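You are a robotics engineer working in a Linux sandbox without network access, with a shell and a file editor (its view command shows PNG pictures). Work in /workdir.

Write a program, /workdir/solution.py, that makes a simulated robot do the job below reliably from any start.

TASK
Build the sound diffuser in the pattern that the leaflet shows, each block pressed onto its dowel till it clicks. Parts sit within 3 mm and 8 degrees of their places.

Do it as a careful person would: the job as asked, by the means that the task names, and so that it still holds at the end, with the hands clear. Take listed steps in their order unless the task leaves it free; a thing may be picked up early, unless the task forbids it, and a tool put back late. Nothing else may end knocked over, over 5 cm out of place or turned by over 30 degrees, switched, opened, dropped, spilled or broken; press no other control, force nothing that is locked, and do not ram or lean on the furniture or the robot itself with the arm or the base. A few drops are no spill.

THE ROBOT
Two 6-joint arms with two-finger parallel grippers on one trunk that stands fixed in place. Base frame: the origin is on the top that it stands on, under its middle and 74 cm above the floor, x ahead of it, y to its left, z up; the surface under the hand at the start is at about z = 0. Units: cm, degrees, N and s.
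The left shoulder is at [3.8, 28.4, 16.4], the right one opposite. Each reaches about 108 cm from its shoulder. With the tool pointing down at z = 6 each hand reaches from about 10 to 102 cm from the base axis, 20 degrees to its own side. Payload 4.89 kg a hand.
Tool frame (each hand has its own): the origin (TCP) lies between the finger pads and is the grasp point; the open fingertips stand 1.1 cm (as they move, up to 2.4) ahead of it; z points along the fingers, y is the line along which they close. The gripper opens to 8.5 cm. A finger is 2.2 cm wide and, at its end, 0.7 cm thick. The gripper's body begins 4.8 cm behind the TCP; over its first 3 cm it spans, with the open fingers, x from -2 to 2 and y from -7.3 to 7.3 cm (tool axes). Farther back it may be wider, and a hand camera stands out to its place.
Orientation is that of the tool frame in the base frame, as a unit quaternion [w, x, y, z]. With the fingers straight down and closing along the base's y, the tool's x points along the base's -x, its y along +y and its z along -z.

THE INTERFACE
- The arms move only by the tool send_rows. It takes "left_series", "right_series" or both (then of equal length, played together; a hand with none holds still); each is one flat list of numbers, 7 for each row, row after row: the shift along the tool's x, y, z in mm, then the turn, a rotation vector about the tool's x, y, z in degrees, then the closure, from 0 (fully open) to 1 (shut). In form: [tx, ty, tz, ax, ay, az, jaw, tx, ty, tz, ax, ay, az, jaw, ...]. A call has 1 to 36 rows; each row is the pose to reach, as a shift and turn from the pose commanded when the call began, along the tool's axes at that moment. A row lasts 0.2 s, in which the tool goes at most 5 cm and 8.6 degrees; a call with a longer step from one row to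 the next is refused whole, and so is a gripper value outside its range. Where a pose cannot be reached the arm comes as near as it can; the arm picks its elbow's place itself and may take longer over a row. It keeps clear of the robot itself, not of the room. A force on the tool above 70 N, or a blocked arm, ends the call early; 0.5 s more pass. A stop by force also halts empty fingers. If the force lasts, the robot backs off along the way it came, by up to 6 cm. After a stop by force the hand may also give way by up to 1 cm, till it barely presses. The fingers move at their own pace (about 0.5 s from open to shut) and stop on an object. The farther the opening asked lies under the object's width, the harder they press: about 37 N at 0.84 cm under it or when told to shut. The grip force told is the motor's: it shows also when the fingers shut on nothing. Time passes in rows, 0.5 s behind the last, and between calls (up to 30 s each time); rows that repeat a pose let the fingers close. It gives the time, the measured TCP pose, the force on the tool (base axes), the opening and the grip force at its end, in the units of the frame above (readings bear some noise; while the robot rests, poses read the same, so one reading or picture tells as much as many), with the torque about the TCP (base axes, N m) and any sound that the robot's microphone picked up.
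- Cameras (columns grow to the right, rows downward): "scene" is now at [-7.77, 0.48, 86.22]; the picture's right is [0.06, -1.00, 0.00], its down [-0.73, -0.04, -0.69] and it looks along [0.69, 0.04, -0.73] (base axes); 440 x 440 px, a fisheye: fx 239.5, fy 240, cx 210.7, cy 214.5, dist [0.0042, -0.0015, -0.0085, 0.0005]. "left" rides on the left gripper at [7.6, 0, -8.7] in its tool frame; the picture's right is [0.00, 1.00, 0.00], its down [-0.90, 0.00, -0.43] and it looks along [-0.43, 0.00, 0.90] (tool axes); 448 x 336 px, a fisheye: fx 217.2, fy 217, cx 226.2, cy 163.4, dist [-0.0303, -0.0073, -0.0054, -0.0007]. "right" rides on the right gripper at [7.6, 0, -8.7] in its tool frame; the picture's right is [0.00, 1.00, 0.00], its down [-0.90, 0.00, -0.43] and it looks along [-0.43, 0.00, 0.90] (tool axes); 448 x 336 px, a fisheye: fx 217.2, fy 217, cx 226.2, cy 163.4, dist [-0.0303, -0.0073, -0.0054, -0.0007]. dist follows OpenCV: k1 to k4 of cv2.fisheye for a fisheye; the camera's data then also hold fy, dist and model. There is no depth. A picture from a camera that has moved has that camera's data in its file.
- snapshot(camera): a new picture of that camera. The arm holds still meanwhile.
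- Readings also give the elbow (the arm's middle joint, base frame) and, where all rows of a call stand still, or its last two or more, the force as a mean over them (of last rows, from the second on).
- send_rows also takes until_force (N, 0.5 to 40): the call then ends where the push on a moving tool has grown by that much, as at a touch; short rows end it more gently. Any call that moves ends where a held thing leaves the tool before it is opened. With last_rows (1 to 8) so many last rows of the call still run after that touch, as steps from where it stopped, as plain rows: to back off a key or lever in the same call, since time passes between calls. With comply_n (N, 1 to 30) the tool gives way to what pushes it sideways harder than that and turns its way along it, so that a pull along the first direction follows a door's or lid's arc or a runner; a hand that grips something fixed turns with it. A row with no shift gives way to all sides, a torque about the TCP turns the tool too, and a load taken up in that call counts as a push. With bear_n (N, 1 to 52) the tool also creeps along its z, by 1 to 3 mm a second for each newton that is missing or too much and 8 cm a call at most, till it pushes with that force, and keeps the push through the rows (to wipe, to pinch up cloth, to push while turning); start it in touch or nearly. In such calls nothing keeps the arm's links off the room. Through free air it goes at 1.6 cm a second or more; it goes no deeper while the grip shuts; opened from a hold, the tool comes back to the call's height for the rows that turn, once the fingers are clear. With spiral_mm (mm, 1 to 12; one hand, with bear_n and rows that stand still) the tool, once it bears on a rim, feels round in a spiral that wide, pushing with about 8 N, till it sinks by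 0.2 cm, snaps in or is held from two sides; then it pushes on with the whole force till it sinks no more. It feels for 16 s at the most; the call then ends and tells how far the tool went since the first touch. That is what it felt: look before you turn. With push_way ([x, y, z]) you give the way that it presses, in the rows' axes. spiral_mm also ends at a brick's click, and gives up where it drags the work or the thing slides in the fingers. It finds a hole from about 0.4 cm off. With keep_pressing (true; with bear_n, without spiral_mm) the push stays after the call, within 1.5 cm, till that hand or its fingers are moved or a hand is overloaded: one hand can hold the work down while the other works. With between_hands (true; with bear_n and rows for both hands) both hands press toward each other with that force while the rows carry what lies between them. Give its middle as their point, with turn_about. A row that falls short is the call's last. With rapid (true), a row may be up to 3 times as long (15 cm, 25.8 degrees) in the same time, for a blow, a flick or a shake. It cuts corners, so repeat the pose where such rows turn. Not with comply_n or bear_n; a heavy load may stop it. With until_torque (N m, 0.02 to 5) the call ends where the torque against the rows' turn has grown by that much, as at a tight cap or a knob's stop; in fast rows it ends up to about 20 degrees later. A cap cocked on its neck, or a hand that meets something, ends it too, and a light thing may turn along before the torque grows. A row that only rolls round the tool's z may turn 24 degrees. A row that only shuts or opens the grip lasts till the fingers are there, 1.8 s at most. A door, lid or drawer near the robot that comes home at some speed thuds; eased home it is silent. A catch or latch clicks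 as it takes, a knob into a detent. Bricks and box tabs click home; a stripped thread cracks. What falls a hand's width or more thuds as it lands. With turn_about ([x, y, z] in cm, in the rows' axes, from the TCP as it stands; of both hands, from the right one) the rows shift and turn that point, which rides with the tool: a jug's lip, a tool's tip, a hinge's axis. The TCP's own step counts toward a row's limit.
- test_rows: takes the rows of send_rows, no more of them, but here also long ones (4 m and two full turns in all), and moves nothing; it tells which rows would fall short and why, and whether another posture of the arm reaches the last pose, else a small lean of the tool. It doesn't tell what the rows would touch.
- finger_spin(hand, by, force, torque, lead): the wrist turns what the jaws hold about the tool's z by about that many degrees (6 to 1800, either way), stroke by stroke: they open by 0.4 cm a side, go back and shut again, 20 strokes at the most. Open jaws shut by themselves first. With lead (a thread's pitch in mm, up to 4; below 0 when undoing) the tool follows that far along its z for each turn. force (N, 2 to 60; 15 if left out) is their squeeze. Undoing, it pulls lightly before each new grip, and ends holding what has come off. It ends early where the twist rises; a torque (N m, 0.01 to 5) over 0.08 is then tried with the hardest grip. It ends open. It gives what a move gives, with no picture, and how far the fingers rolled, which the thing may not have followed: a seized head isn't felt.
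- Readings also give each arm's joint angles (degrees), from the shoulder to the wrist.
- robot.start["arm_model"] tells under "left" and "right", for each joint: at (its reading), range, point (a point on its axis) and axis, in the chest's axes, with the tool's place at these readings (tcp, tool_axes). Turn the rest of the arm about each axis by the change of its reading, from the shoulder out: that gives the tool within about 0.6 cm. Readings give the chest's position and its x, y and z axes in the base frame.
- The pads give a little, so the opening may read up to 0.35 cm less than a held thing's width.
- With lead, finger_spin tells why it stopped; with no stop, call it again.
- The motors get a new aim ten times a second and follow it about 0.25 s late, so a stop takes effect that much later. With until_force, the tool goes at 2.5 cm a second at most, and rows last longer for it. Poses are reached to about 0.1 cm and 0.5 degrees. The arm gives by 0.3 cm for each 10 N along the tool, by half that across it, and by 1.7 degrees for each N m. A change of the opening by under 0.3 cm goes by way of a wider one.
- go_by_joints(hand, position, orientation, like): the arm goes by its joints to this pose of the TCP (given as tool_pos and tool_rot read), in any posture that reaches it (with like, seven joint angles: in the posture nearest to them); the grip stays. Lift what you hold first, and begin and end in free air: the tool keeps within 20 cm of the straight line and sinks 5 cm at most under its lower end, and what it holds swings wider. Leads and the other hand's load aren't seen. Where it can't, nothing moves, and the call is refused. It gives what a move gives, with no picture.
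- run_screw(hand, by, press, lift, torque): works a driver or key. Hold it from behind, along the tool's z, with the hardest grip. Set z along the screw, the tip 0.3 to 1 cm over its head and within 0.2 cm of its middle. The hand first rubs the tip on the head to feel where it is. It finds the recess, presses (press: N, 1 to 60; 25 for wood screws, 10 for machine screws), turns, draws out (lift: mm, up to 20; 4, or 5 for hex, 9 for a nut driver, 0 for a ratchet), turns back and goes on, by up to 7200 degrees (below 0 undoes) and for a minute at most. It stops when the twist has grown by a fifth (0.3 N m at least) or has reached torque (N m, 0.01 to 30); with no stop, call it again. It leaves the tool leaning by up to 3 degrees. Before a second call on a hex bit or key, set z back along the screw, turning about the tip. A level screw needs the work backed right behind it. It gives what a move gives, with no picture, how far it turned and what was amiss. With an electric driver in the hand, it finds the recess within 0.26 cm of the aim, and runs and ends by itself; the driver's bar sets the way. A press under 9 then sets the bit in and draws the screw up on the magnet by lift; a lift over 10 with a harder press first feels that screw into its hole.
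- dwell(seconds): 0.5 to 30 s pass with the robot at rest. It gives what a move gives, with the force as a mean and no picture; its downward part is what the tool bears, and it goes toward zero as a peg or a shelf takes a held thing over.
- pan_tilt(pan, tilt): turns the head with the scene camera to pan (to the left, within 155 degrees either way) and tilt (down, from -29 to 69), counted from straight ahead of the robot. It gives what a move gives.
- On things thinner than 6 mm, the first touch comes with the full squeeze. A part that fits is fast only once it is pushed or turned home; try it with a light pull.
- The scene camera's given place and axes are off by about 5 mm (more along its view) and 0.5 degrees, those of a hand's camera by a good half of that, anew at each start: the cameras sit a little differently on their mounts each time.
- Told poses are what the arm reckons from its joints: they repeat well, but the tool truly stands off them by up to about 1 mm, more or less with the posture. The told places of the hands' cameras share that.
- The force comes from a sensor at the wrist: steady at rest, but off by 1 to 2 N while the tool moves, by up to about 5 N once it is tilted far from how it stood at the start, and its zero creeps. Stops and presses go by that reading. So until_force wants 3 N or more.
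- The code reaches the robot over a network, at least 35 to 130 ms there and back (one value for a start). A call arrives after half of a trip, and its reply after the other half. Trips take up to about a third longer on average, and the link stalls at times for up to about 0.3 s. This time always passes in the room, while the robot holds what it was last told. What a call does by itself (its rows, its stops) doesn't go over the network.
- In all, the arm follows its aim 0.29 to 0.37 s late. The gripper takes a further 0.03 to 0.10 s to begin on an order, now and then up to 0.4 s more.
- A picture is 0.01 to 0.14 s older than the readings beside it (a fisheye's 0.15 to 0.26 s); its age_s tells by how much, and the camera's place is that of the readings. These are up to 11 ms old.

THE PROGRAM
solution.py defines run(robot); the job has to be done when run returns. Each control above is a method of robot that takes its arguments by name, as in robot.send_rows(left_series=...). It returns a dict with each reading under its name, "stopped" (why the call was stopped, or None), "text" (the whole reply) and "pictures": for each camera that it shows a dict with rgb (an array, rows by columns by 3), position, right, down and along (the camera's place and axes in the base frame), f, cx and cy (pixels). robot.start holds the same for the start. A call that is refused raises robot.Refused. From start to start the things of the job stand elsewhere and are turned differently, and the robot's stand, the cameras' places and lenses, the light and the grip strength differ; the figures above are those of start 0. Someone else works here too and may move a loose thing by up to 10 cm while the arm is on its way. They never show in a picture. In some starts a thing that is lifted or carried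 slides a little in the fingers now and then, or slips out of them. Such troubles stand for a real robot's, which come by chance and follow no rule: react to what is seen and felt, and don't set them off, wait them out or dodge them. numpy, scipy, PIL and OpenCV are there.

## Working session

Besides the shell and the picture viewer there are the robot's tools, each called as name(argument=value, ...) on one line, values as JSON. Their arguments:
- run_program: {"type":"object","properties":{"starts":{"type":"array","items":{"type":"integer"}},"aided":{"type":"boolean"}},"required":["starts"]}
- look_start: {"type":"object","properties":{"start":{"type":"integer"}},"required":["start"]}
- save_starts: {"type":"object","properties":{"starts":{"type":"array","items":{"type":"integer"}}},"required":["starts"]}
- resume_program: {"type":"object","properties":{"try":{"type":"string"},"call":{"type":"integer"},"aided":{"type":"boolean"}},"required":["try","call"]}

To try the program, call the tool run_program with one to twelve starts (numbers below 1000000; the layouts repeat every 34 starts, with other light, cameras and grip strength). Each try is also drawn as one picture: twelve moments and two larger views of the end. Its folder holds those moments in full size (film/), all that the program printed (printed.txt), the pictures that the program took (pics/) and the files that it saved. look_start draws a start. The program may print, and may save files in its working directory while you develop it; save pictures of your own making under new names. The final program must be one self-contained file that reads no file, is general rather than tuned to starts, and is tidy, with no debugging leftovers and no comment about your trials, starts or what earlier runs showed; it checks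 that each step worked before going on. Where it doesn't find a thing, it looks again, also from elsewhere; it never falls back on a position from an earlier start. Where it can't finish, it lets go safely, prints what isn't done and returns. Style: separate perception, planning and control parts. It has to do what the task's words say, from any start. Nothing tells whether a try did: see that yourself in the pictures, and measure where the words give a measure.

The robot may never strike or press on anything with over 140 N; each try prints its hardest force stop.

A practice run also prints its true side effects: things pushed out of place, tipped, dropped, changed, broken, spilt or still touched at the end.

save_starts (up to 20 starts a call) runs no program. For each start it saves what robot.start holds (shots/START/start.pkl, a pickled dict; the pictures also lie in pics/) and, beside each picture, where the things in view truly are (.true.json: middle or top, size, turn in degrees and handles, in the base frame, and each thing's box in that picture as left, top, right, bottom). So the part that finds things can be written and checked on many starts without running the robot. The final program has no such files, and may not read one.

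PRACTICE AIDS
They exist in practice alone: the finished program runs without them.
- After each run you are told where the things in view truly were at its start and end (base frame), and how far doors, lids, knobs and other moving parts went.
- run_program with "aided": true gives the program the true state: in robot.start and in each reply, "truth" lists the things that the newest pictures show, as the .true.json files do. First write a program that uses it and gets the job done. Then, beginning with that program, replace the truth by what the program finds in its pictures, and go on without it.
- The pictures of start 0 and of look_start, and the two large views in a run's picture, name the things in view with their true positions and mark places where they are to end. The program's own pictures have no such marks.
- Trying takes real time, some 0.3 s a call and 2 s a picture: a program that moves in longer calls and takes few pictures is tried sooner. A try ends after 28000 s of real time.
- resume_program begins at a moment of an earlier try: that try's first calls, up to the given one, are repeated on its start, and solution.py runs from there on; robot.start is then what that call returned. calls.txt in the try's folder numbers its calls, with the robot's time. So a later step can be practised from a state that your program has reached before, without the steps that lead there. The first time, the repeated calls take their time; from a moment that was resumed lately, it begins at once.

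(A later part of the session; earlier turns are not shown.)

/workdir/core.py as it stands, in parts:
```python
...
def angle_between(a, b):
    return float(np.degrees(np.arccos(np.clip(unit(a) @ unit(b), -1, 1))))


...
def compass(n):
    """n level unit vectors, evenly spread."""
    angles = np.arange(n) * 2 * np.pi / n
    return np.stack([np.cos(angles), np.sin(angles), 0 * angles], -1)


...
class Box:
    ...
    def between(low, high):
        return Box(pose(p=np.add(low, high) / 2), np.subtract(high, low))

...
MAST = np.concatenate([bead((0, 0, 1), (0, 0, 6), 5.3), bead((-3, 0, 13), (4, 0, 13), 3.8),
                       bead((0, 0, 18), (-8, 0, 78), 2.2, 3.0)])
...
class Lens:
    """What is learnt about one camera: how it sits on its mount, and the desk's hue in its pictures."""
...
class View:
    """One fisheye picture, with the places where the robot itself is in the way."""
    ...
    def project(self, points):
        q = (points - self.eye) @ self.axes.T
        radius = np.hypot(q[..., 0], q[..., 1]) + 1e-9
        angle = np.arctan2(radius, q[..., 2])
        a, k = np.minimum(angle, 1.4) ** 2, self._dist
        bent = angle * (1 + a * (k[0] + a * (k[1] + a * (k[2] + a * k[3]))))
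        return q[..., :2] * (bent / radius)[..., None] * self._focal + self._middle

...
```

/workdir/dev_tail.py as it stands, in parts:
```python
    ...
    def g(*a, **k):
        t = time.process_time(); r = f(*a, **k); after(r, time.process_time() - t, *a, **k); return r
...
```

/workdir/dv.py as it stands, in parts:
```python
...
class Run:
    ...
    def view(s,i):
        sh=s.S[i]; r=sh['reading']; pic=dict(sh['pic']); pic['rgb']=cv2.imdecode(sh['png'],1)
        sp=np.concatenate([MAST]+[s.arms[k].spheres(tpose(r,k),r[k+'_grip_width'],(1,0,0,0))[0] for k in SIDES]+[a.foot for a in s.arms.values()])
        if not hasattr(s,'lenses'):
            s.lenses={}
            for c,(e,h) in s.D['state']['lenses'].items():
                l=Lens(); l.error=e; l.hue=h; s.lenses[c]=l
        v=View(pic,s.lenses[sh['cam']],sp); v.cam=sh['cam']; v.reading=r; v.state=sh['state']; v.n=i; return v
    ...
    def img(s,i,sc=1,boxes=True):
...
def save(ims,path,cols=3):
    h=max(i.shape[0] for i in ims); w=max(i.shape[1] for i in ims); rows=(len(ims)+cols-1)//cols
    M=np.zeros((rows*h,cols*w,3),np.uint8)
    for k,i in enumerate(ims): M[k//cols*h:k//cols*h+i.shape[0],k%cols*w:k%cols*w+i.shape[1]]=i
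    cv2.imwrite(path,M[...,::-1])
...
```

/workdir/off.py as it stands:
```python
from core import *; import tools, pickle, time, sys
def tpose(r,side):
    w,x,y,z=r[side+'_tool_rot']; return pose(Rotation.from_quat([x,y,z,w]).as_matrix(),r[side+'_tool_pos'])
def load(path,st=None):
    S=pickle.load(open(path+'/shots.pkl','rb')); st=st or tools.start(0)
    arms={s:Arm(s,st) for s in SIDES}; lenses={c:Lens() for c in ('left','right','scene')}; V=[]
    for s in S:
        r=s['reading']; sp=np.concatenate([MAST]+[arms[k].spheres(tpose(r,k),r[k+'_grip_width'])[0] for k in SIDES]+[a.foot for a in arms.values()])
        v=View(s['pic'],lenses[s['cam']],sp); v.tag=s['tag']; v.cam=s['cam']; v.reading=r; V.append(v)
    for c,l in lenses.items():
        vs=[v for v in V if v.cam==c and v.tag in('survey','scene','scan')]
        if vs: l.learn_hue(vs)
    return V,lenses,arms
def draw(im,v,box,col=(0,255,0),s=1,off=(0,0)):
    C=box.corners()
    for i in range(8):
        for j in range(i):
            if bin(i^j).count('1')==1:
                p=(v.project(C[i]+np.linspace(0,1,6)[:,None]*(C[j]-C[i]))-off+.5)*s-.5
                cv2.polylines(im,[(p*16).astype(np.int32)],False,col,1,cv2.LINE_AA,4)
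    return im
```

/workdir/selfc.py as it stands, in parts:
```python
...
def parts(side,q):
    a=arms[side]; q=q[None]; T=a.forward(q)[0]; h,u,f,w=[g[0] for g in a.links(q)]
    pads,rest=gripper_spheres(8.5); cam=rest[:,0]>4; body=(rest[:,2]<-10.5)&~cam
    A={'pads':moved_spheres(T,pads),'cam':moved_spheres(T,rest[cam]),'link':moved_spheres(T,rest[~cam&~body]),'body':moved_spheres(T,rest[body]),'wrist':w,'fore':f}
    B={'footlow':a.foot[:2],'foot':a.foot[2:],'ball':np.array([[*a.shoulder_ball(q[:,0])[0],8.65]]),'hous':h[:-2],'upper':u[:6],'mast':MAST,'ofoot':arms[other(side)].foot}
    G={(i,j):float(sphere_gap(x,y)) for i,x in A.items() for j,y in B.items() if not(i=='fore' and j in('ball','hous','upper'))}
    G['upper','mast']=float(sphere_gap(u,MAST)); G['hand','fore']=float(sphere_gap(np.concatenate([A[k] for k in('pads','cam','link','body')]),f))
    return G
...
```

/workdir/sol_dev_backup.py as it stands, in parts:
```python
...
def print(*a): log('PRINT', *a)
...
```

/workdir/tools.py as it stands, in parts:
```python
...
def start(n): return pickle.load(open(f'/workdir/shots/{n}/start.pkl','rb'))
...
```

run_program(starts=[2,27,28,29,30,31,32,33])

```text
start 2: the program ran to its end; ended at 863 s after 421 calls; force stops 0; side effects: none; picture: runs/018_start2/film.png
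truly, at the start (base frame, cm): diffuser frame middle [34.1, -6.8, 1.6], turned 0.0 degrees; diffuser block middle [47.6, 26.1, 2.6], turned -78.0 degrees; diffuser block middle [53.3, -44.5, 1.5], turned 17.0 degrees; diffuser block middle [41.9, 10.9, 2.6], turned -50.0 degrees; diffuser block middle [14.7, -56.4, 2.3], turned 48.0 degrees; diffuser block middle [32.0, 23.6, 5.1], turned 178.0 degrees; diffuser block middle [27.4, -26.1, 5.1], turned 5.0 degrees; diffuser block middle [28.1, 3.5, 3.5], turned 179.0 degrees; diffuser block middle [31.3, -49.5, 3.9], turned -90.0 degrees; diffuser block middle [16.8, 6.4, 3.3], turned -14.0 degrees; diffuser block middle [20.2, -37.1, 6.4], turned -175.0 degrees; diffuser block middle [42.5, 36.0, 6.4], turned -6.0 degrees; diffuser block middle [44.8, -51.9, 6.4], turned -121.0 degrees; diffuser leaflet middle [61.4, -9.9, 13.3], turned -88.0 degrees; block board middle [33.5, -38.5, 0.6], turned -90.0 degrees; block board middle [33.5, 22.5, 0.6], turned -90.0 degrees
truly, at the end (base frame, cm): diffuser frame middle [34.0, -6.9, 1.6], turned 0.0 degrees; diffuser block middle [36.3, -3.7, 3.5], turned -90.0 degrees; diffuser block middle [26.9, -13.1, 3.5], turned 90.0 degrees; diffuser block middle [31.6, -8.4, 3.5], turned -90.0 degrees; diffuser block middle [36.3, -13.1, 4.8], turned -90.0 degrees; diffuser block middle [36.3, -8.4, 6.0], turned 179.0 degrees; diffuser block middle [31.6, -13.1, 6.0], turned 89.0 degrees; diffuser block middle [41.0, -3.8, 6.0], turned 180.0 degrees; diffuser block middle [26.9, -3.7, 4.8], turned 90.0 degrees; diffuser block middle [41.0, -8.5, 4.8], turned 90.0 degrees; diffuser block middle [26.9, -8.4, 7.3], turned 0.0 degrees; diffuser block middle [41.0, -13.2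, 7.3], turned -90.0 degrees; diffuser block middle [31.6, -3.7, 7.3], turned 0.0 degrees
truly, parts that move: film viewer take-up reel turns from 0 (shut) to 360 (open) degrees: 0 at the start, 0 to 0 on the way, 0 at the end

start 27: the program ran to its end; ended at 725 s after 374 calls; force stops 0; side effects: none; picture: runs/018_start27/film.png
truly, at the start (base frame, cm): diffuser frame middle [28.4, -3.6, 1.6], turned 72.0 degrees; diffuser block middle [28.2, 42.9, 2.2], turned 175.0 degrees; diffuser block middle [45.9, -3.1, 1.5], turned -149.0 degrees; diffuser block middle [30.3, 17.3, 2.6], turned -175.0 degrees; diffuser block middle [55.7, -51.6, 2.3], turned -155.0 degrees; diffuser block middle [40.2, 38.0, 5.1], turned 152.0 degrees; diffuser block middle [34.2, -45.7, 5.1], turned -3.0 degrees; diffuser block middle [48.3, 20.3, 5.1], turned 129.0 degrees; diffuser block middle [50.1, -16.1, 2.8], turned -96.0 degrees; diffuser block middle [52.5, 36.5, 3.9], turned 174.0 degrees; diffuser block middle [43.2, -25.8, 6.4], turned 29.0 degrees; diffuser block middle [13.8, 30.6, 2.3], turned -68.0 degrees; diffuser block middle [23.6, -42.3, 6.4], turned 85.0 degrees; block board middle [38.5, -33.5, 0.6], turned -90.0 degrees; diffuser leaflet middle [66.8, -9.8, 13.3], turned -90.0 degrees; block board middle [38.5, 27.5, 0.6], turned -90.0 degrees
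truly, at the end (base frame, cm): diffuser frame middle [28.4, -3.8, 1.6], turned 72.0 degrees; diffuser block middle [26.1, -0.6, 3.5], turned -17.0 degrees; diffuser block middle [32.2, -12.4, 3.5], turned -107.0 degrees; diffuser block middle [29.2, -6.5, 3.5], turned 163.0 degrees; diffuser block middle [23.3, -9.5, 4.8], turned 162.0 degrees; diffuser block middle [33.6, -7.9, 6.0], turned -17.0 degrees; diffuser block middle [30.6, -2.0, 6.0], turned 73.0 degrees; diffuser block middle [27.5, 3.9, 6.0], turned -17.0 degrees; diffuser block middle [32.0, 2.5, 4.8], turned -108.0 degrees; diffuser block middle [35.1, -3.4, 4.8], turned 72.0 degrees; diffuser block middle [36.5, 1.1, 7.3], turned 73.0 degrees; diffuser block middle [27.7, -11.0, 7.3], turned 162.0 degrees; diffuser block middle [24.7, -5.1, 7.3], turned -108.0 degrees
truly, parts that move: film viewer take-up reel turns from 0 (shut) to 360 (open) degrees: 0 at the start, 0 to 0 on the way, 0 at the end; gear table second top drawer slides from 0 (shut) to 400 (open) mm: 0 at the start, 0 to 0 on the way, 0 at the end

start 28: the program ran to its end; ended at 686 s after 335 calls; force stops 0; side effects: none; picture: runs/018_start28/film.png
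truly, at the start (base frame, cm): diffuser frame middle [17.1, -0.2, 1.6], turned 0.0 degrees; diffuser block middle [43.5, 16.2, 2.1], turned -42.0 degrees; diffuser block middle [48.0, -5.7, 1.5], turned -88.0 degrees; diffuser block middle [39.8, 0.3, 1.5], turned -170.0 degrees; diffuser block middle [38.2, -9.3, 2.8], turned -102.0 degrees; diffuser block middle [59.2, 38.1, 2.3], turned 54.0 degrees; diffuser block middle [53.5, -40.3, 5.1], turned -115.0 degrees; diffuser block middle [19.2, 27.2, 4.4], turned 140.0 degrees; diffuser block middle [40.4, -20.1, 3.9], turned 105.0 degrees; diffuser block middle [25.5, 45.4, 3.9], turned -94.0 degrees; diffuser block middle [22.4, -28.9, 6.4], turned -56.0 degrees; diffuser block middle [46.5, 31.9, 6.4], turned 29.0 degrees; diffuser block middle [38.3, -37.0, 6.4], turned -162.0 degrees; diffuser leaflet middle [66.0, -6.9, 13.3], turned -87.0 degrees; block board middle [38.5, 32.5, 0.6], turned -90.0 degrees; block board middle [37.7, -28.5, 0.6], turned -87.0 degrees
truly, at the end (base frame, cm): diffuser frame middle [17.0, -0.1, 1.6], turned 0.0 degrees; diffuser block middle [14.6, -1.7, 3.5], turned -180.0 degrees; diffuser block middle [19.3, 3.0, 3.5], turned -90.0 degrees; diffuser block middle [9.9, -6.4, 3.5], turned 180.0 degrees; diffuser block middle [19.3, -6.4, 4.8], turned 180.0 degrees; diffuser block middle [59.2, 38.1, 2.3], turned 54.0 degrees; diffuser block middle [53.5, -40.3, 5.1], turned -115.0 degrees; diffuser block middle [33.6, 24.1, 5.1], turned 90.0 degrees; diffuser block middle [38.5, -18.4, 3.9], turned 120.0 degrees; diffuser block middle [24.0, -1.7, 4.8], turned -90.0 degrees; diffuser block middle [43.5, -48.5, 5.3], turned -60.0 degrees; diffuser block middle [46.5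, 31.9, 6.4], turned 29.0 degrees; diffuser block middle [38.3, -37.0, 6.4], turned -162.0 degrees
truly, parts that move: film viewer take-up reel turns from 0 (shut) to 360 (open) degrees: 0 at the start, 0 to 0 on the way, 0 at the end

start 29: the program ran to its end; ended at 1515 s after 632 calls; force stops 0; side effects: none; picture: runs/018_start29/film.png
truly, at the start (base frame, cm): diffuser frame middle [27.0, -3.0, 1.6], turned -90.0 degrees; diffuser block middle [16.8, 17.7, 2.6], turned -105.0 degrees; diffuser block middle [9.0, 2.4, 1.5], turned -158.0 degrees; diffuser block middle [26.6, 11.3, 2.1], turned 84.0 degrees; diffuser block middle [8.7, -21.4, 2.8], turned -35.0 degrees; diffuser block middle [18.0, 27.2, 5.1], turned 10.0 degrees; diffuser block middle [18.1, -37.0, 5.1], turned 180.0 degrees; diffuser block middle [33.7, 40.1, 5.1], turned -100.0 degrees; diffuser block middle [29.5, -36.7, 3.9], turned -45.0 degrees; diffuser block middle [21.0, 42.8, 3.6], turned 131.0 degrees; diffuser block middle [38.9, -13.8, 2.3], turned -18.0 degrees; diffuser block middle [42.0, 21.8, 6.4], turned -91.0 degrees; diffuser block middle [29.8, -45.1, 6.4], turned -132.0 degrees; diffuser leaflet middle [56.7, 8.8, 13.3], turned -89.0 degrees; block board middle [28.5, -33.5, 0.6], turned -90.0 degrees; block board middle [28.5, 27.5, 0.6], turned -90.0 degrees
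truly, at the end (base frame, cm): diffuser frame middle [26.9, -3.1, 1.6], turned -90.0 degrees; diffuser block middle [30.1, -5.4, 3.5], turned -180.0 degrees; diffuser block middle [9.0, 2.4, 1.5], turned -158.0 degrees; diffuser block middle [25.4, -0.7, 3.5], turned 90.0 degrees; diffuser block middle [8.7, -21.4, 2.8], turned -35.0 degrees; diffuser block middle [18.6, 27.7, 5.1], turned 1.0 degrees; diffuser block middle [18.1, -37.0, 5.1], turned 180.0 degrees; diffuser block middle [33.7, 40.1, 5.1], turned -100.0 degrees; diffuser block middle [29.5, -36.7, 3.9], turned -45.0 degrees; diffuser block middle [21.0, 42.8, 3.6], turned 131.0 degrees; diffuser block middle [38.9, -13.8, 2.3], turned -18.0 degrees; diffuser block middle [42.0, 21.8, 6.4], turned -91.0 degrees; diffuser block middle [29.8, -45.1, 6.4], turned -132.0 degrees
truly, parts that move: film viewer take-up reel turns from 0 (shut) to 360 (open) degrees: 0 at the start, 0 to 0 on the way, 0 at the end

start 30: the program ran to its end; ended at 805 s after 398 calls; force stops 0; side effects: none; picture: runs/018_start30/film.png
truly, at the start (base frame, cm): diffuser frame middle [29.5, 5.8, 1.6], turned 89.0 degrees; diffuser block middle [19.7, 25.2, 1.5], turned -164.0 degrees; diffuser block middle [29.0, -26.9, 2.6], turned 164.0 degrees; diffuser block middle [39.2, 24.0, 2.6], turned 120.0 degrees; diffuser block middle [50.9, -7.7, 3.5], turned -38.0 degrees; diffuser block middle [46.0, 15.5, 4.0], turned -22.0 degrees; diffuser block middle [39.9, -27.6, 5.1], turned 43.0 degrees; diffuser block middle [36.3, 33.9, 5.1], turned -69.0 degrees; diffuser block middle [30.4, -39.9, 3.3], turned 103.0 degrees; diffuser block middle [26.7, 37.2, 3.9], turned -177.0 degrees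; diffuser block middle [15.2, -16.5, 2.3], turned 97.0 degrees; diffuser block middle [46.0, 60.0, 2.3], turned 152.0 degrees; diffuser block middle [62.8, -22.4, 2.3], turned 26.0 degrees; diffuser leaflet middle [67.4, 15.2, 13.3], turned -92.0 degrees; block board middle [38.5, -23.5, 0.6], turned -90.0 degrees; block board middle [38.5, 37.5, 0.6], turned -90.0 degrees
truly, at the end (base frame, cm): diffuser frame middle [29.5, 6.0, 1.6], turned 89.0 degrees; diffuser block middle [35.6, -1.2, 3.5], turned 179.0 degrees; diffuser block middle [26.4, 8.4, 3.5], turned -91.0 degrees; diffuser block middle [31.0, 3.6, 3.5], turned 89.0 degrees; diffuser block middle [31.2, 13.0, 4.8], turned -1.0 degrees; diffuser block middle [26.5, 13.1, 6.0], turned -91.0 degrees; diffuser block middle [31.1, 8.3, 6.0], turned 89.0 degrees; diffuser block middle [35.7, 3.5, 6.0], turned 179.0 degrees; diffuser block middle [26.2, -1.0, 4.8], turned 89.0 degrees; diffuser block middle [35.8, 8.2, 4.8], turned 179.0 degrees; diffuser block middle [26.3, 3.7, 7.3], turned -1.0 degrees; diffuser block middle [35.9, 12.9, 7.3], turned 179.0 degrees; diffuser block middle [30.9, -1.1, 7.3], turned 89.0 degrees
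truly, parts that move: film viewer take-up reel turns from 0 (shut) to 360 (open) degrees: 0 at the start, 0 to 0 on the way, 0 at the end

start 31: the program ran to its end; ended at 595 s after 291 calls; force stops 0; side effects: none; picture: runs/018_start31/film.png
truly, at the start (base frame, cm): diffuser frame middle [39.3, 6.1, 1.6], turned 1.0 degrees; diffuser block middle [21.0, 14.4, 1.5], turned -68.0 degrees; diffuser block middle [32.5, -21.9, 2.6], turned -124.0 degrees; diffuser block middle [55.1, 39.4, 2.3], turned -91.0 degrees; diffuser block middle [36.5, -12.8, 3.9], turned 80.0 degrees; diffuser block middle [50.9, 20.4, 4.0], turned 99.0 degrees; diffuser block middle [20.0, 4.4, 4.0], turned -159.0 degrees; diffuser block middle [41.9, 29.1, 5.1], turned 91.0 degrees; diffuser block middle [57.0, -20.2, 3.2], turned 80.0 degrees; diffuser block middle [35.9, 21.3, 3.4], turned -125.0 degrees; diffuser block middle [37.7, -31.8, 6.4], turned -30.0 degrees; diffuser block middle [34.1, 41.6, 6.4], turned 170.0 degrees; diffuser block middle [27.1, -34.6, 6.4], turned 55.0 degrees; diffuser leaflet middle [66.8, 9.3, 13.3], turned -93.0 degrees; block board middle [38.5, -23.5, 0.6], turned -90.0 degrees; block board middle [38.5, 37.5, 0.6], turned -90.0 degrees
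truly, at the end (base frame, cm): diffuser frame middle [39.2, 6.1, 1.6], turned 1.0 degrees; diffuser block middle [32.2, -0.3, 3.5], turned -89.0 degrees; diffuser block middle [36.9, 4.5, 3.5], turned -89.0 degrees; diffuser block middle [41.5, 9.2, 3.5], turned -90.0 degrees; diffuser block middle [46.3, 4.6, 4.8], turned 1.0 degrees; diffuser block middle [41.6, 4.5, 6.0], turned 91.0 degrees; diffuser block middle [46.2, 9.3, 6.0], turned -89.0 degrees; diffuser block middle [36.9, -0.2, 6.0], turned 91.0 degrees; diffuser block middle [32.1, 9.1, 4.8], turned -179.0 degrees; diffuser block middle [41.6, -0.2, 4.8], turned -179.0 degrees; diffuser block middle [32.2, 4.4, 7.3], turned 90.0 degrees; diffuser block middle [36.8, 9.2, 7.3], turned 91.0 degrees; diffuser block middle [46.3, -0.1, 7.3], turned -90.0 degrees
truly, parts that move: film viewer take-up reel turns from 0 (shut) to 360 (open) degrees: 0 at the start, 0 to 0 on the way, 0 at the end

start 32: the program ran to its end; ended at 569 s after 289 calls; force stops 0; side effects: none; picture: runs/018_start32/film.png
truly, at the start (base frame, cm): diffuser frame middle [22.7, -9.1, 1.6], turned 6.0 degrees; diffuser block middle [56.1, 25.1, 2.1], turned -55.0 degrees; diffuser block middle [33.4, -52.0, 2.6], turned -103.0 degrees; diffuser block middle [33.6, 13.5, 2.6], turned 77.0 degrees; diffuser block middle [39.0, -18.7, 2.8], turned 57.0 degrees; diffuser block middle [41.8, 16.4, 5.1], turned -45.0 degrees; diffuser block middle [45.6, -50.6, 5.1], turned -16.0 degrees; diffuser block middle [47.6, 25.5, 5.1], turned -159.0 degrees; diffuser block middle [52.9, -46.7, 3.9], turned -112.0 degrees; diffuser block middle [21.0, 10.2, 3.4], turned -127.0 degrees; diffuser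 block middle [40.7, -33.6, 6.4], turned 104.0 degrees; diffuser block middle [41.2, -6.7, 5.3], turned -128.0 degrees; diffuser block middle [26.0, -40.8, 6.4], turned -135.0 degrees; diffuser leaflet middle [67.5, -11.4, 13.3], turned -92.0 degrees; block board middle [38.5, -38.5, 0.6], turned -90.0 degrees; film viewer plug middle [19.7, -73.5, 21.5], turned 90.0 degrees
truly, at the end (base frame, cm): diffuser frame middle [22.6, -9.3, 1.6], turned 5.0 degrees; diffuser block middle [24.6, -6.0, 3.5], turned -85.0 degrees; diffuser block middle [20.4, -11.1, 3.5], turned 96.0 degrees; diffuser block middle [16.1, -16.2, 3.5], turned 5.0 degrees; diffuser block middle [15.3, -6.9, 4.8], turned 95.0 degrees; diffuser block middle [20.8, -15.8, 6.0], turned -175.0 degrees; diffuser block middle [25.1, -10.6, 6.0], turned 6.0 degrees; diffuser block middle [29.3, -5.5, 6.0], turned -85.0 degrees; diffuser block middle [25.5, -15.3, 4.8], turned -175.0 degrees; diffuser block middle [29.7, -10.2, 4.8], turned -84.0 degrees; diffuser block middle [30.2, -14.9, 7.3], turned -175.0 degrees; diffuser block middle [15.7, -11.5, 7.3], turned 5.0 degrees; diffuser block middle [19.9, -6.4, 7.3], turned -84.0 degrees
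truly, parts that move: film viewer take-up reel turns from 0 (shut) to 360 (open) degrees: 0 at the start, 0 to 0 on the way, 0 at the end

start 33: the program ran to its end; ended at 782 s after 386 calls; force stops 0; side effects: none; picture: runs/018_start33/film.png
truly, at the start (base frame, cm): diffuser frame middle [22.1, -4.5, 1.6], turned -105.0 degrees; diffuser block middle [21.7, 30.7, 2.6], turned 30.0 degrees; diffuser block middle [50.4, -35.0, 1.5], turned 86.0 degrees; diffuser block middle [24.1, 42.5, 2.4], turned -43.0 degrees; diffuser block middle [22.5, -34.6, 3.9], turned 1.0 degrees; diffuser block middle [42.2, 6.9, 4.0], turned -65.0 degrees; diffuser block middle [30.4, -53.4, 2.3], turned -29.0 degrees; diffuser block middle [54.5, 26.2, 2.3], turned -36.0 degrees; diffuser block middle [47.8, 37.7, 3.9], turned -138.0 degrees; diffuser block middle [44.6, -14.0, 5.3], turned 6.0 degrees; diffuser block middle [35.9, 19.6, 6.4], turned 113.0 degrees; diffuser block middle [50.8, -43.4, 5.3], turned 105.0 degrees; block board middle [33.5, 27.5, 0.6], turned -90.0 degrees; diffuser leaflet middle [62.8, -8.6, 13.3], turned -92.0 degrees; block board middle [32.3, -33.4, 0.6], turned -89.0 degrees
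truly, at the end (base frame, cm): diffuser frame middle [22.1, -4.3, 1.6], turned -105.0 degrees; diffuser block middle [24.5, -7.4, 3.5], turned -15.0 degrees; diffuser block middle [21.2, -1.7, 3.5], turned 165.0 degrees; diffuser block middle [17.8, 4.1, 3.5], turned 165.0 degrees; diffuser block middle [18.8, -10.8, 4.8], turned 75.0 degrees; diffuser block middle [16.6, -0.5, 6.0], turned -15.0 degrees; diffuser block middle [20.0, -6.2, 6.0], turned -15.0 degrees; diffuser block middle [23.3, -12.0, 6.0], turned 165.0 degrees; diffuser block middle [15.4, -5.0, 4.8], turned 75.0 degrees; diffuser block middle [26.9, 1.7, 4.8], turned -105.0 degrees; diffuser block middle [25.7, -2.9, 7.3], turned -14.0 degrees; diffuser block middle [22.4, 2.9, 7.3], turned 165.0 degrees; diffuser block middle [14.2, -9.6, 7.3], turned 75.0 degrees
truly, parts that move: film viewer take-up reel turns from 0 (shut) to 360 (open) degrees: 0 at the start, 0 to 0 on the way, 0 at the end
```

```bash
cd /workdir; ./sm 018 130 7 | grep -v "All twelve"
```

```text
== 018_start2
[622 p74] LOSE blue[32.02 23.6 5.1] t0 s0.97
[622 p74] the blue block wasn't grasped
[863 p92] END placed 12 calls 331 real 1163 cpu 37
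== 018_start27
[725 p82] END placed 12 calls 294 real 996 cpu 25
== 018_start28
[323 p46] NO SEATING [-0.12 -0.05 2.33] [0.21 0.05 -0.01]
[350 p49] NO SEATING [-0.04 -0.01 2.28] [0.16 -0.37 0.01]
[574 p70] NO SEATING [-0.03 0.01 2.28] [0.4 0.3 -0.09]
[679 p81] Stopping: no orange block can be found or reached
[686 p81] Not done: the dowels at (row, column) [(0, 0), (0, 1), (0, 3), (1, 0), (1, 2), (2, 1), (2, 3)] have no block.
[686 p81] END placed 5 calls 256 real 869 cpu 46
== 018_start29
[1444 p194] LOSE cream[8.95 2.4 1.5] t0 s0.92
[1444 p194] the cream block isn't where it was
[1505 p202] LOSE cream[8.87 2.34 1.5] t0 s0.96
[1505 p202] the cream block isn't where it was
[1505 p202] Stopping: DEV LIMIT
[1515 p202] Not done: the dowels at (row, column) [(0, 0), (0, 1), (0, 3), (1, 0), (1, 2), (1, 3), (2, 0), (2, 1), (2, 2), (2, 3)]
[1515 p202] END placed 2 calls 432 real 1816 cpu 117
== 018_start30
[805 p87] END placed 12 calls 313 real 1010 cpu 29
== 018_start31
[595 p66] END placed 12 calls 227 real 818 cpu 22
== 018_start32
[204 p36] SHORT r [46.86 -36.89 54.83] [46.41, -36.83, 55.1] [-11.7, -6.9, 0.0, 65.2, 58.9, 90.3, -7.7] t: 203.9
[205 p36] SHORT r [46.55 -39.01 57.02] [46.1, -38.97, 57.33] [-15.0, -5.5, 0.0, 60.0, 54.8, 90.2, 0.3] t: 205.2
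[422 p54] SHORT l [46.56 38.99 57.03] [46.32, 39.38, 56.76] [-15.9, -5.6, 0.0, 60.9, 55.2, 89.6, -0.5] t: 422.3
[569 p66] END placed 12 calls 225 real 722 cpu 23
== 018_start33
[429 p54] LOSE blue[42.34 6.96 4.] t0 s1.00
[429 p54] the blue block wasn't grasped
[704 p80] SHORT l [46.55 39. 57.04] [46.09, 39.0, 57.29] [-15.1, -5.8, 0.0, 60.4, 55.2, 90.1, 0.1] t: 704.5
[782 p86] END placed 12 calls 302 real 969 cpu 29
```

```bash
cd /workdir; ./tl 018_start28 340 700 "held|frame \(|hole|ERR|tracked|look_at|send" 130 | head -40; echo; ./lg 018_start29 | sed -n 1,24p | cut -c1-200
```

```text
[350 p49] NO SEATING [-0.04 -0.01 2.28] [0.16 -0.37 0.01]
[350 p49] set_down (([40.97, -20.97, 6.13]), 0) 0.2s
[354 p50] set_down (([41.01, -20.98, 6.1]), 1) 0.2s
[364 p50] pick (right, orange[40.94 -21.05 3.85] t0 s0.94, 0, tilt, 0, pitch, 0) 1.3s
[368 p51] pick (right, orange[40.85 -21.04 3.85] t0 s0.94, 0, tilt, 0, pitch, 0) 1.3s
[394 p53] pick (right, orange[47.21 -21.08 3.85] t0 s1.02, 0, tilt, 0, pitch, 0) 1.5s
[400 p54] pick (right, orange[47.21 -21.09 3.85] t0 s1.02, 0, tilt, 0, pitch, 0) 1.4s
[426 p56] pick (right, orange[40.33 -18.24 3.85] t0 s1.02, 0, tilt, 0, pitch, 0) 1.4s
[432 p57] pick (right, orange[40.34 -18.22 3.85] t0 s1.02, 0, tilt, 0, pitch, 0) 1.4s
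[459 p59] pick (right, orange[47.79 -18.26 3.85] t0 s0.96, 0, tilt, 0, pitch, 0) 1.5s
[465 p60] pick (right, orange[47.77 -18.26 3.85] t0 s0.96, 0, tilt, 0, pitch, 0) 1.4s
[492 p62] pick (right, orange[39.86 -18.25 3.85] t0 s1.02, 0, tilt, 0, pitch, 0) 1.5s
[498 p63] pick (right, orange[39.86 -18.22 3.85] t0 s1.02, 0, tilt, 0, pitch, 0) 1.4s
[524 p65] pick (right, orange[46.32 -18.23 3.85] t0 s0.99, 0, tilt, 0, pitch, 0) 1.2s
[530 p66] pick (right, orange[46.31 -18.23 3.85] t0 s0.99, 0, tilt, 0, pitch, 0) 1.3s
[557 p68] pick (right, orange[38.49 -18.2 3.85] t0 s1.02, 7.4, tilt, 0, pitch, 0) 0.9s
[562 p69] pick (right, orange[38.49 -18.15 3.85] t0 s1.02, 7.4, tilt, 0, pitch, 0) 0.9s
[574 p70] NO SEATING [-0.03 0.01 2.28] [0.4 0.3 -0.09]
[574 p70] set_down (([38.47, -18.5 , 6.13]), 0) 0.2s
[577 p71] set_down (([38.44, -18.51, 6.11]), 1) 0.2s
[588 p71] pick (left, blue[19.17 27.17 4.34] t14 s0.89, 7.4, tilt, 18, pitch, 32) 1.0s
[597 p72] pick (left, blue[19.14 27.2 4.46] t14 s0.89, 7.4, tilt, 18, pitch, 32) 0.9s
[609 p73] set_down (([33.58, 23.33, 7.88]), 32) 0.2s
[613 p74] set_down (([33.64, 23.35, 7.92]), 32) 0.2s
[624 p74] pick (right, black[22.4 -29.05 6.35] t0 s0.97, 7.4, tilt, 15, pitch, 15) 0.8s
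[634 p75] pick (right, black[22.43 -29.03 6.35] t0 s0.97, 7.4, tilt, 15, pitch, 15) 0.7s
[646 p76] set_down (([43.75, -48.35, 10.07]), 15) 0.2s
[650 p77] set_down (([43.73, -48.39, 10.08]), 15) 0.1s
[661 p77] pick None 0.4s
[668 p79] pick None 0.4s
[679 p81] pick None 0.4s
[679 p81] PRINT Stopping: no orange block can be found or reached
[686 p81] PRINT Not done: the dowels at (row, column) [(0, 0), (0, 1), (0, 3), (1, 0), (1, 2), (2, 1), (2, 3)] have no block.
[686 p81] END placed 5 calls 256 real 869 cpu 46

[17 p8] shoulders ['blue[17.44 27.5 4.] t0 s0.77', 'blue[17.62 -37.35 5.07] t0 s0.60', 'blue[33.65 39.95 5.42] t0 s0.54', 'black[29.42 -45.47 5.25] t0 s0.77'] [((-24.0), (140.0)), ((-32.0), (140.0))]
[86 p27] look_at [25.57 -3.17 2.] 25 3 of 3
[109 p30] look_at [25.57 -3.17 2.] 25 3 of 3
[109 p30] add None {}
[109 p30] survey ((-63.0), (54.0)) [25.37 -3.04] -90.1 aoabecubabecubaoecubaoab [([-0.14, -0.03, 0.27]), ([0.23, 0.11, -0.58]), ([0., 0., 0.])] 
 orange[8.66 -21.43 2.75] t0 s1.01
 orange[29.44 -36.76 3.85] t0 s1.00
 orange[21.03 42.78 3.44] t18 s0.89
 blue[33.72 40.1 5.1] t0 s1.03
 blue[18.56 27.74 5.1] t0 s0.91
 blue[18.05 -37.01 5.1] t0 s0.91
 black[29.73 -45.14 6.35] t0 s1.01
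 black[42.02 21.79 6.35] t0 s0.99
 black[38.93 -13.88 2.25] t90 s0.96
 cream[16.79 17.75 2.6] t0 s0.89
 cream[26.61 11.27 1.96] t17 s0.86
 cream[8.97 2.4 1.5] t0 s0.77
[109 p30] pick ('right', 'cream[16.79 17.75 2.6] t0 s0.89', 7.4, 'tilt', 0, 'pitch', 0) 0.6s
[123 p31] hole cream 1 0.043 t 0
[123 p31] tracked cream[16.76 17.68 2.6] t0 s0.89 True 1
[123 p31] pick ('right', 'cream[16.76 17.68 2.6] t0 s0.89', 7.4, 'tilt', 0, 'pitch', 0) 0.4s
[134 p32] held cream 0.98 67 [0.07 0.09 -0.04] [-0.06 -0.58 -0.06]
[138 p33] held cream 1.0 66 [-0.06 -0.08 -0.04] [0.07 -0.29 0.04]
[138 p33] frame (([-0.03, -0.02]), -0.04) 0.94
```

```bash
cd /workdir; ./tl 018_start29 195 420 "held|frame \(|hole|ERR|send" 140 | head -30; cat > t10.py <<'E'
from dv import *
R=Run('018_start29')
L=[i for i,s in enumerate(R.S) if s['reading']['t']>195][:3]
A=Run('018_start28')
save([R.img(0,1,False),R.img(7,1,False),R.img(L[0]),R.img(L[1]),A.img(0,1,False),A.img(44)],'v/a.png')
E
python3 t10.py
```

```text
[195 p37] LOSE cream[8.97 2.4 1.5] t0 s0.77
[195 p37] PRINT Trying again: the cream block isnt where it was
[215 p40] look_at [8.97 2.4 3.] 36 3 of 3
[215 p40] add [8.97 2.4 3.] {}
[215 p40] pick (right, cream[8.98 2.42 1.5] t0 s0.89, 7.4, tilt, 32, pitch, 32) 0.5s
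[221 p41] LOSE cream[8.98 2.42 1.5] t0 s0.89
[221 p41] PRINT Trying again: the cream block isnt where it was
[250 p44] look_at [8.98 2.42 3.] 36 3 of 3
[250 p44] add [8.98 2.42 3.] {cream: -2}
[267 p46] look_at [8.79 2.42 4.43] 26 2 of 2
[276 p48] look_at [27.33 -3.72 7.39] 26 2 of 2
[276 p48] look_at [8.98 2.38 1.5] 26 0 of 2
[276 p48] pick (left, cream[8.98 2.38 1.5] t0 s0.72, 7.4, tilt, 32, pitch, 32) 0.4s
[289 p49] LOSE cream[8.98 2.38 1.5] t0 s0.72
[289 p49] PRINT Trying again: the cream block isnt where it was
[309 p52] look_at [8.98 2.38 3.] 36 3 of 3
[309 p52] add [8.98 2.38 3.] {}
[309 p52] pick (right, cream[8.97 2.42 1.5] t0 s0.89, 7.4, tilt, 32, pitch, 32) 0.4s
[315 p53] LOSE cream[8.97 2.42 1.5] t0 s0.89
[315 p53] PRINT Trying again: the cream block isnt where it was
[344 p56] look_at [8.97 2.42 3.] 36 3 of 3
[344 p56] add [8.97 2.42 3.] {cream: -2}
[363 p58] look_at [23.96 -0.77 7.29] 26 2 of 2
[374 p60] look_at [27.88 -3.55 7.87] 26 2 of 2
[382 p62] look_at [8.99 2.39 1.5] 26 2 of 2
[382 p62] pick (left, cream[8.95 2.36 1.5] t0 s0.92, 7.4, tilt, 32, pitch, 32) 0.4s
[395 p63] LOSE cream[8.95 2.36 1.5] t0 s0.92
[395 p63] PRINT Trying again: the cream block isnt where it was
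[415 p66] look_at [8.95 2.36 3.] 36 3 of 3
[415 p66] add [8.95 2.36 3.] {}
```

View /workdir/v/a.png

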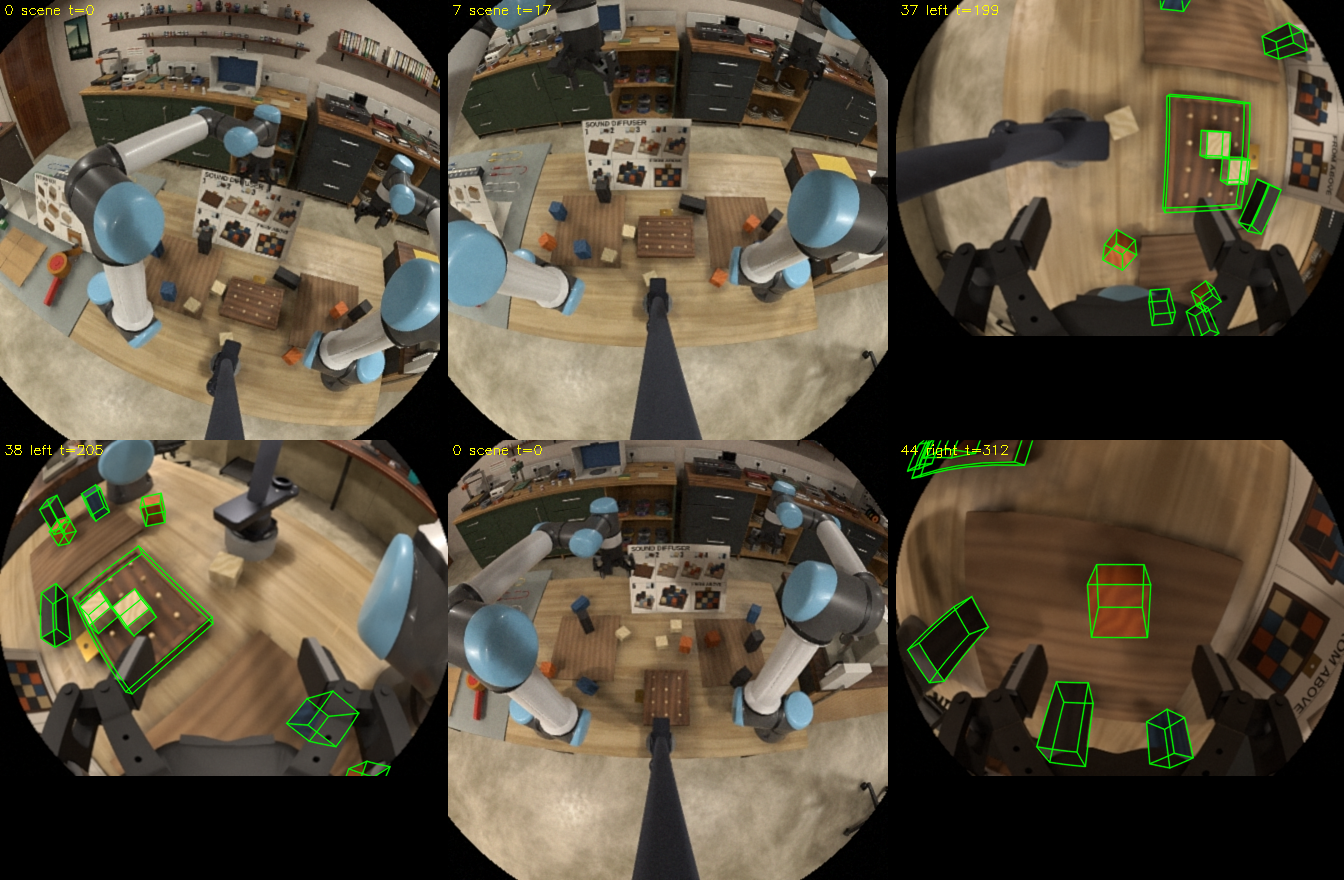

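```bash
cd /workdir; cat > t11.py <<'E'
from dv import *
Rs=[Run('018_start29'),Run('018_start28')]
c=np.array([2,0,10.]); C=[]
for R in Rs:
    for i,s in enumerate(R.S):
        if s['cam']=='scene': continue
        e=np.array(s['pic']['position']); a=np.array(s['pic']['along'])
        if angle_between(c-e,a)<36 and np.linalg.norm(c-e)<32: C.append((R,i,e))
pick=[]
for R,i,e in sorted(C,key=lambda t:np.linalg.norm(t[2]-c)):
    if all(angle_between(e-c,p[2]-c)>22 for p in pick): pick.append((R,i,e))
pick=pick[:6]; print([(R.path[-2:],i,e.round()) for R,i,e in pick])
def crop(R,i,boxes=(),circles=(),sc=3,h=75):
    v=R.view(i); im=np.ascontiguousarray(cv2.resize((255*(v.rgb/255)**0.6).astype(np.uint8),None,fx=sc,fy=sc,interpolation=cv2.INTER_CUBIC))
    for b in boxes: draw(im,v,b,(0,255,0),sc)
    for (x,y,z,r) in circles:
        P=(v.project(np.array([x,y,z])+r*compass(40))+0.5)*sc-0.5; cv2.polylines(im,[P.round().astype(np.int32)],True,(255,255,0),1)
    m=v.project(c); im=np.pad(im,((h*sc,h*sc),(h*sc,h*sc),(0,0))); x,y=(m*sc).astype(int); return im[y:y+2*h*sc,x:x+2*h*sc]
if __name__=='__main__':
    save([crop(R,i,[Box.between((-3,-2,12),(6.5,2,13.5))],[(0,0,0,4.3),(0,0,4,4.3)]) for R,i,e in pick],'v/a.png')
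E
python3 t11.py
```

```text
[('29', 181, array([ 3.,  9., 26.])), ('29', 200, array([ 9., -7., 26.])), ('29', 158, array([ 9.,  2., 27.])), ('28', 37, array([20., -6., 17.])), ('29', 160, array([21.,  7., 16.])), ('29', 61, array([18.,  2., 26.]))]
```

View /workdir/v/a.png

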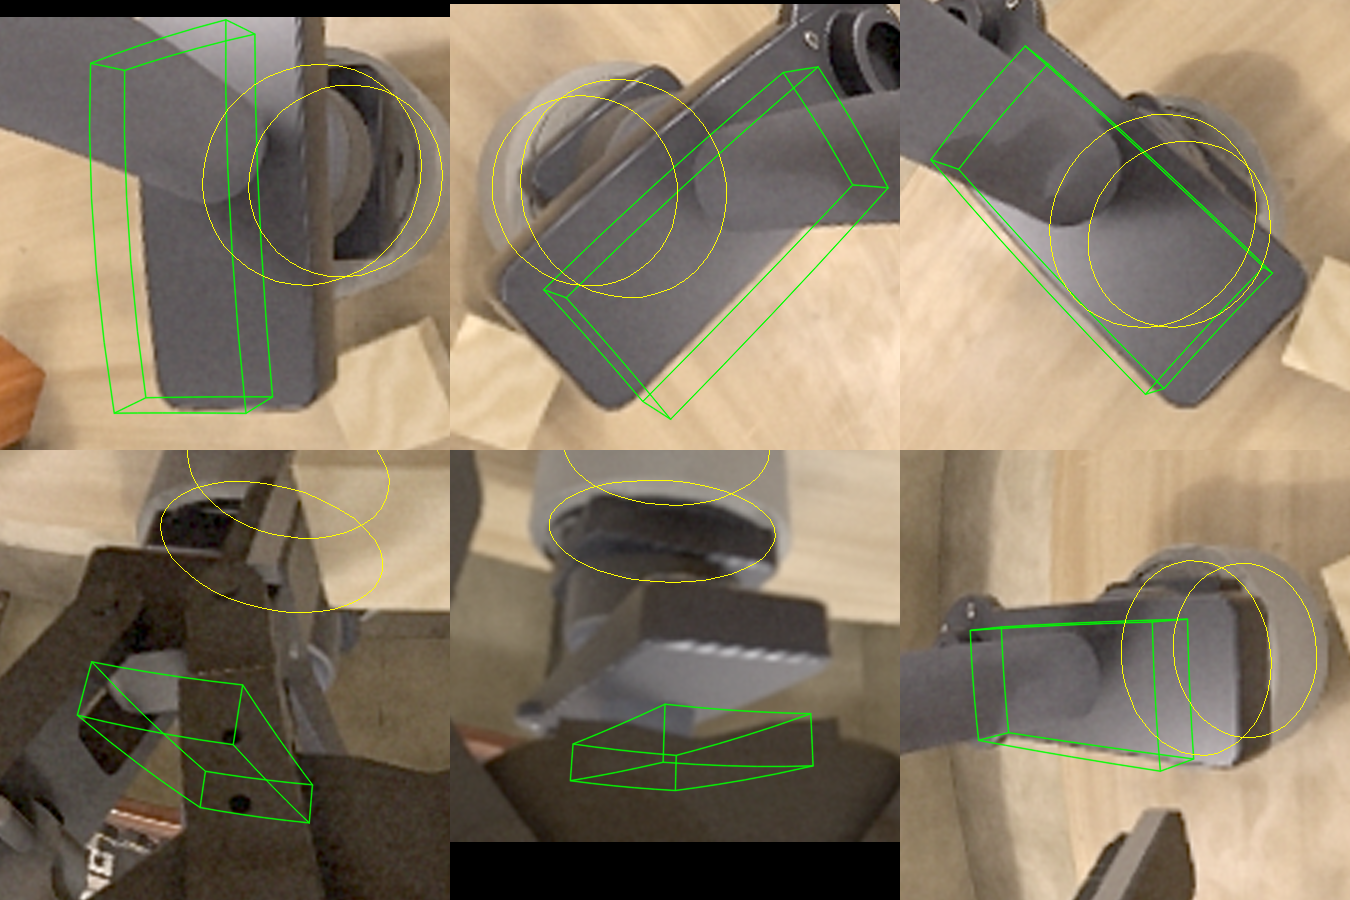

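```bash
cd /workdir; cat > t12.py <<'E'
from t11 import *
V=[R.view(i) for R,i,e in pick]
def px(k,x,y):
    m=V[k].project(c); ox,oy=(m*3).astype(int)-225; return (np.array([x+ox,y+oy])+0.5)/3-0.5
obs=[(0,158,409,0),(0,322,411,0),(1,44,285,0),(1,162,415,0),(2,412,285,0),(2,285,414,0),(4,190,190,0),(4,381,205,0),(4,198,135,1),(4,377,153,1),(5,338,146,0),(5,339,317,0)]
def res(u):
    x,y0,y1,z0,z1=u; out=[]
    for k,a,b,lo in obs:
        P=V[k].project(np.array([[x,y0,(z0,z1)[lo]],[x,y1,(z0,z1)[lo]]]))-px(k,a,b); out+=list(P[np.linalg.norm(P,axis=1).argmin()])
    return out
r=least_squares(res,[7,-2.4,2.4,11,9.5]); print(r.x,np.abs(r.fun).max())
x,y0,y1,z0,z1=r.x
save([crop(R,i,[Box.between((-6,y0,z1),(x,y1,z0))],[(0,0,0,5),(0,0,4,5)],2,112) for R,i,e in pick],'v/a.png')
E
python3 t12.py
```

```text
[('29', 181, array([ 3.,  9., 26.])), ('29', 200, array([ 9., -7., 26.])), ('29', 158, array([ 9.,  2., 27.])), ('28', 37, array([20., -6., 17.])), ('29', 160, array([21.,  7., 16.])), ('29', 61, array([18.,  2., 26.]))]
[ 7.17 -2.47  2.68 10.54  9.05] 3.0307190701641673
```

View /workdir/v/a.png

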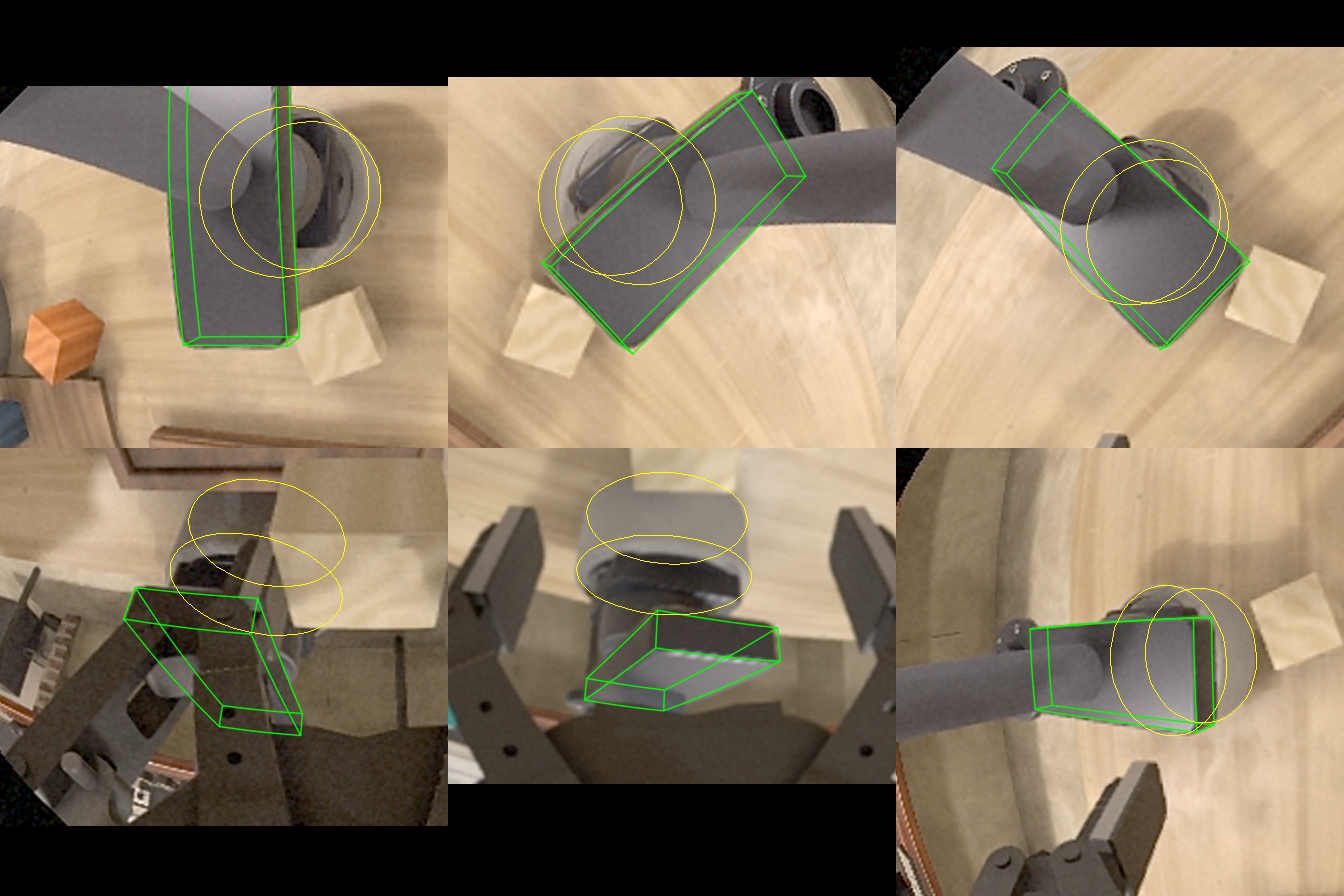

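```bash
cd /workdir; cat > t12.py <<'E'
from dv import *
L=[]
for k in range(34):
    st=tools.start(k); L.append((st['head pan, tilt'][0],k,st['head pan, tilt'][1],np.round(st['pictures']['scene']['position'],1)))
L.sort(key=lambda t:t[0]); print(L[:2],L[-2:])
ims=[]
for pan,k,_,_ in (L[0],L[len(L)//2],L[-1]):
    st=tools.start(k); v=View(st['pictures']['scene'],Lens(),MAST[:1]); sc=6
    im=np.ascontiguousarray(cv2.resize((255*(v.rgb/255)**0.6).astype(np.uint8),None,fx=sc,fy=sc,interpolation=cv2.INTER_CUBIC))
    draw(im,v,Box.between((-6.5,-2.6,9),(7.2,2.6,10.5)),(0,255,0),sc); x,y=(v.project(np.array([0,0,10.]))*sc).astype(int); ims.append(im[y-200:y+200,x-200:x+200])
save(ims,'v/a.png')
E
python3 t12.py; python3 - <<'E'
import sys; sys.path.insert(0,'/workdir')
import os; os.chdir('/workdir')
from selfc import *
ok=[parts(s,a) for s,a,b in S]; bad=[parts(s,b) for s,a,b in S if b is not None]
for k in ok[0]:
    if k[1]=='mast': print(k, np.sort([g[k] for g in ok])[:5].round(1), np.sort([g[k] for g in bad])[:8].round(1))
E
cat exp1.py | head -40
```

```text
[(-34.9, 22, 64.7, array([-10.9,  -3.6,  83.9])), (-29.7, 20, 67.7, array([-10.9,  -2.9,  83.6]))] [(23.2, 11, 52.9, array([-9. ,  3. , 85.4])), (25.3, 25, 53.2, array([-9.1,  3.3, 85.3]))]
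('pads', 'mast') [-3.5 -3.1 -2.9 -2.6 -2.6] [-2.7 -2.3 -2.2 -2.  -1.6 -1.6 -1.4 -1.2]
('cam', 'mast') [-4.6 -3.4 -3.2 -2.9 -2.4] [-2.7 -2.6 -2.5 -2.4 -2.2 -1.5 -0.9 -0.1]
('link', 'mast') [-4.2 -3.6 -3.4 -3.2 -3.1] [-3.4 -3.2 -2.7 -2.7 -2.5 -2.4 -2.2 -2.2]
('body', 'mast') [-1.8 -1.7 -1.6 -1.4 -1.3] [-2.9 -2.  -1.7 -1.6 -1.6 -1.5 -1.5 -1.3]
('wrist', 'mast') [-6.4 -6.3 -6.2 -6.  -6. ] [-7.  -6.8 -6.6 -6.3 -6.2 -6.1 -5.8 -5.4]
('fore', 'mast') [-6.2 -5.5 -4.9 -4.  -3.6] [-6.6 -6.  -5.9 -5.  -3.8 -3.2 -3.  -2.8]
('upper', 'mast') [-6.7 -6.3 -5.7 -4.8 -4. ] [-7.3 -6.6 -6.6 -5.9 -4.7 -2.8 -2.4 -2.4]
def run(robot):
    if 'arm_model' not in robot.start: robot.start['arm_model']=pickle.load(open('/workdir/shots/0/start.pkl','rb'))['arm_model']
    b=Body(robot); b.jaw['left']=1
    F=flat_pose(22.1,1.7,27)@flat_pose(0,-1.55,0)
    d=apply(F,(7.05,0,0))
    b.line('left',tool((d[0],d[1],9.5),27)); brief(b,'left')
    for z in (9.0,8.7,8.5,8.3,8.1,8.0,7.9,7.8,7.7,7.6,7.4,7.2,7.0):
        b.line('left',tool((d[0],d[1],z),27),hold=2); brief(b,'left','z%.1f'%z)
    for z in (7.8,8.0,8.3,8.6,9.5):
        b.line('left',tool((d[0],d[1],z),27),speed=.1); brief(b,'left','pull')
    b.snap('left','pulled')
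    b.save()
```

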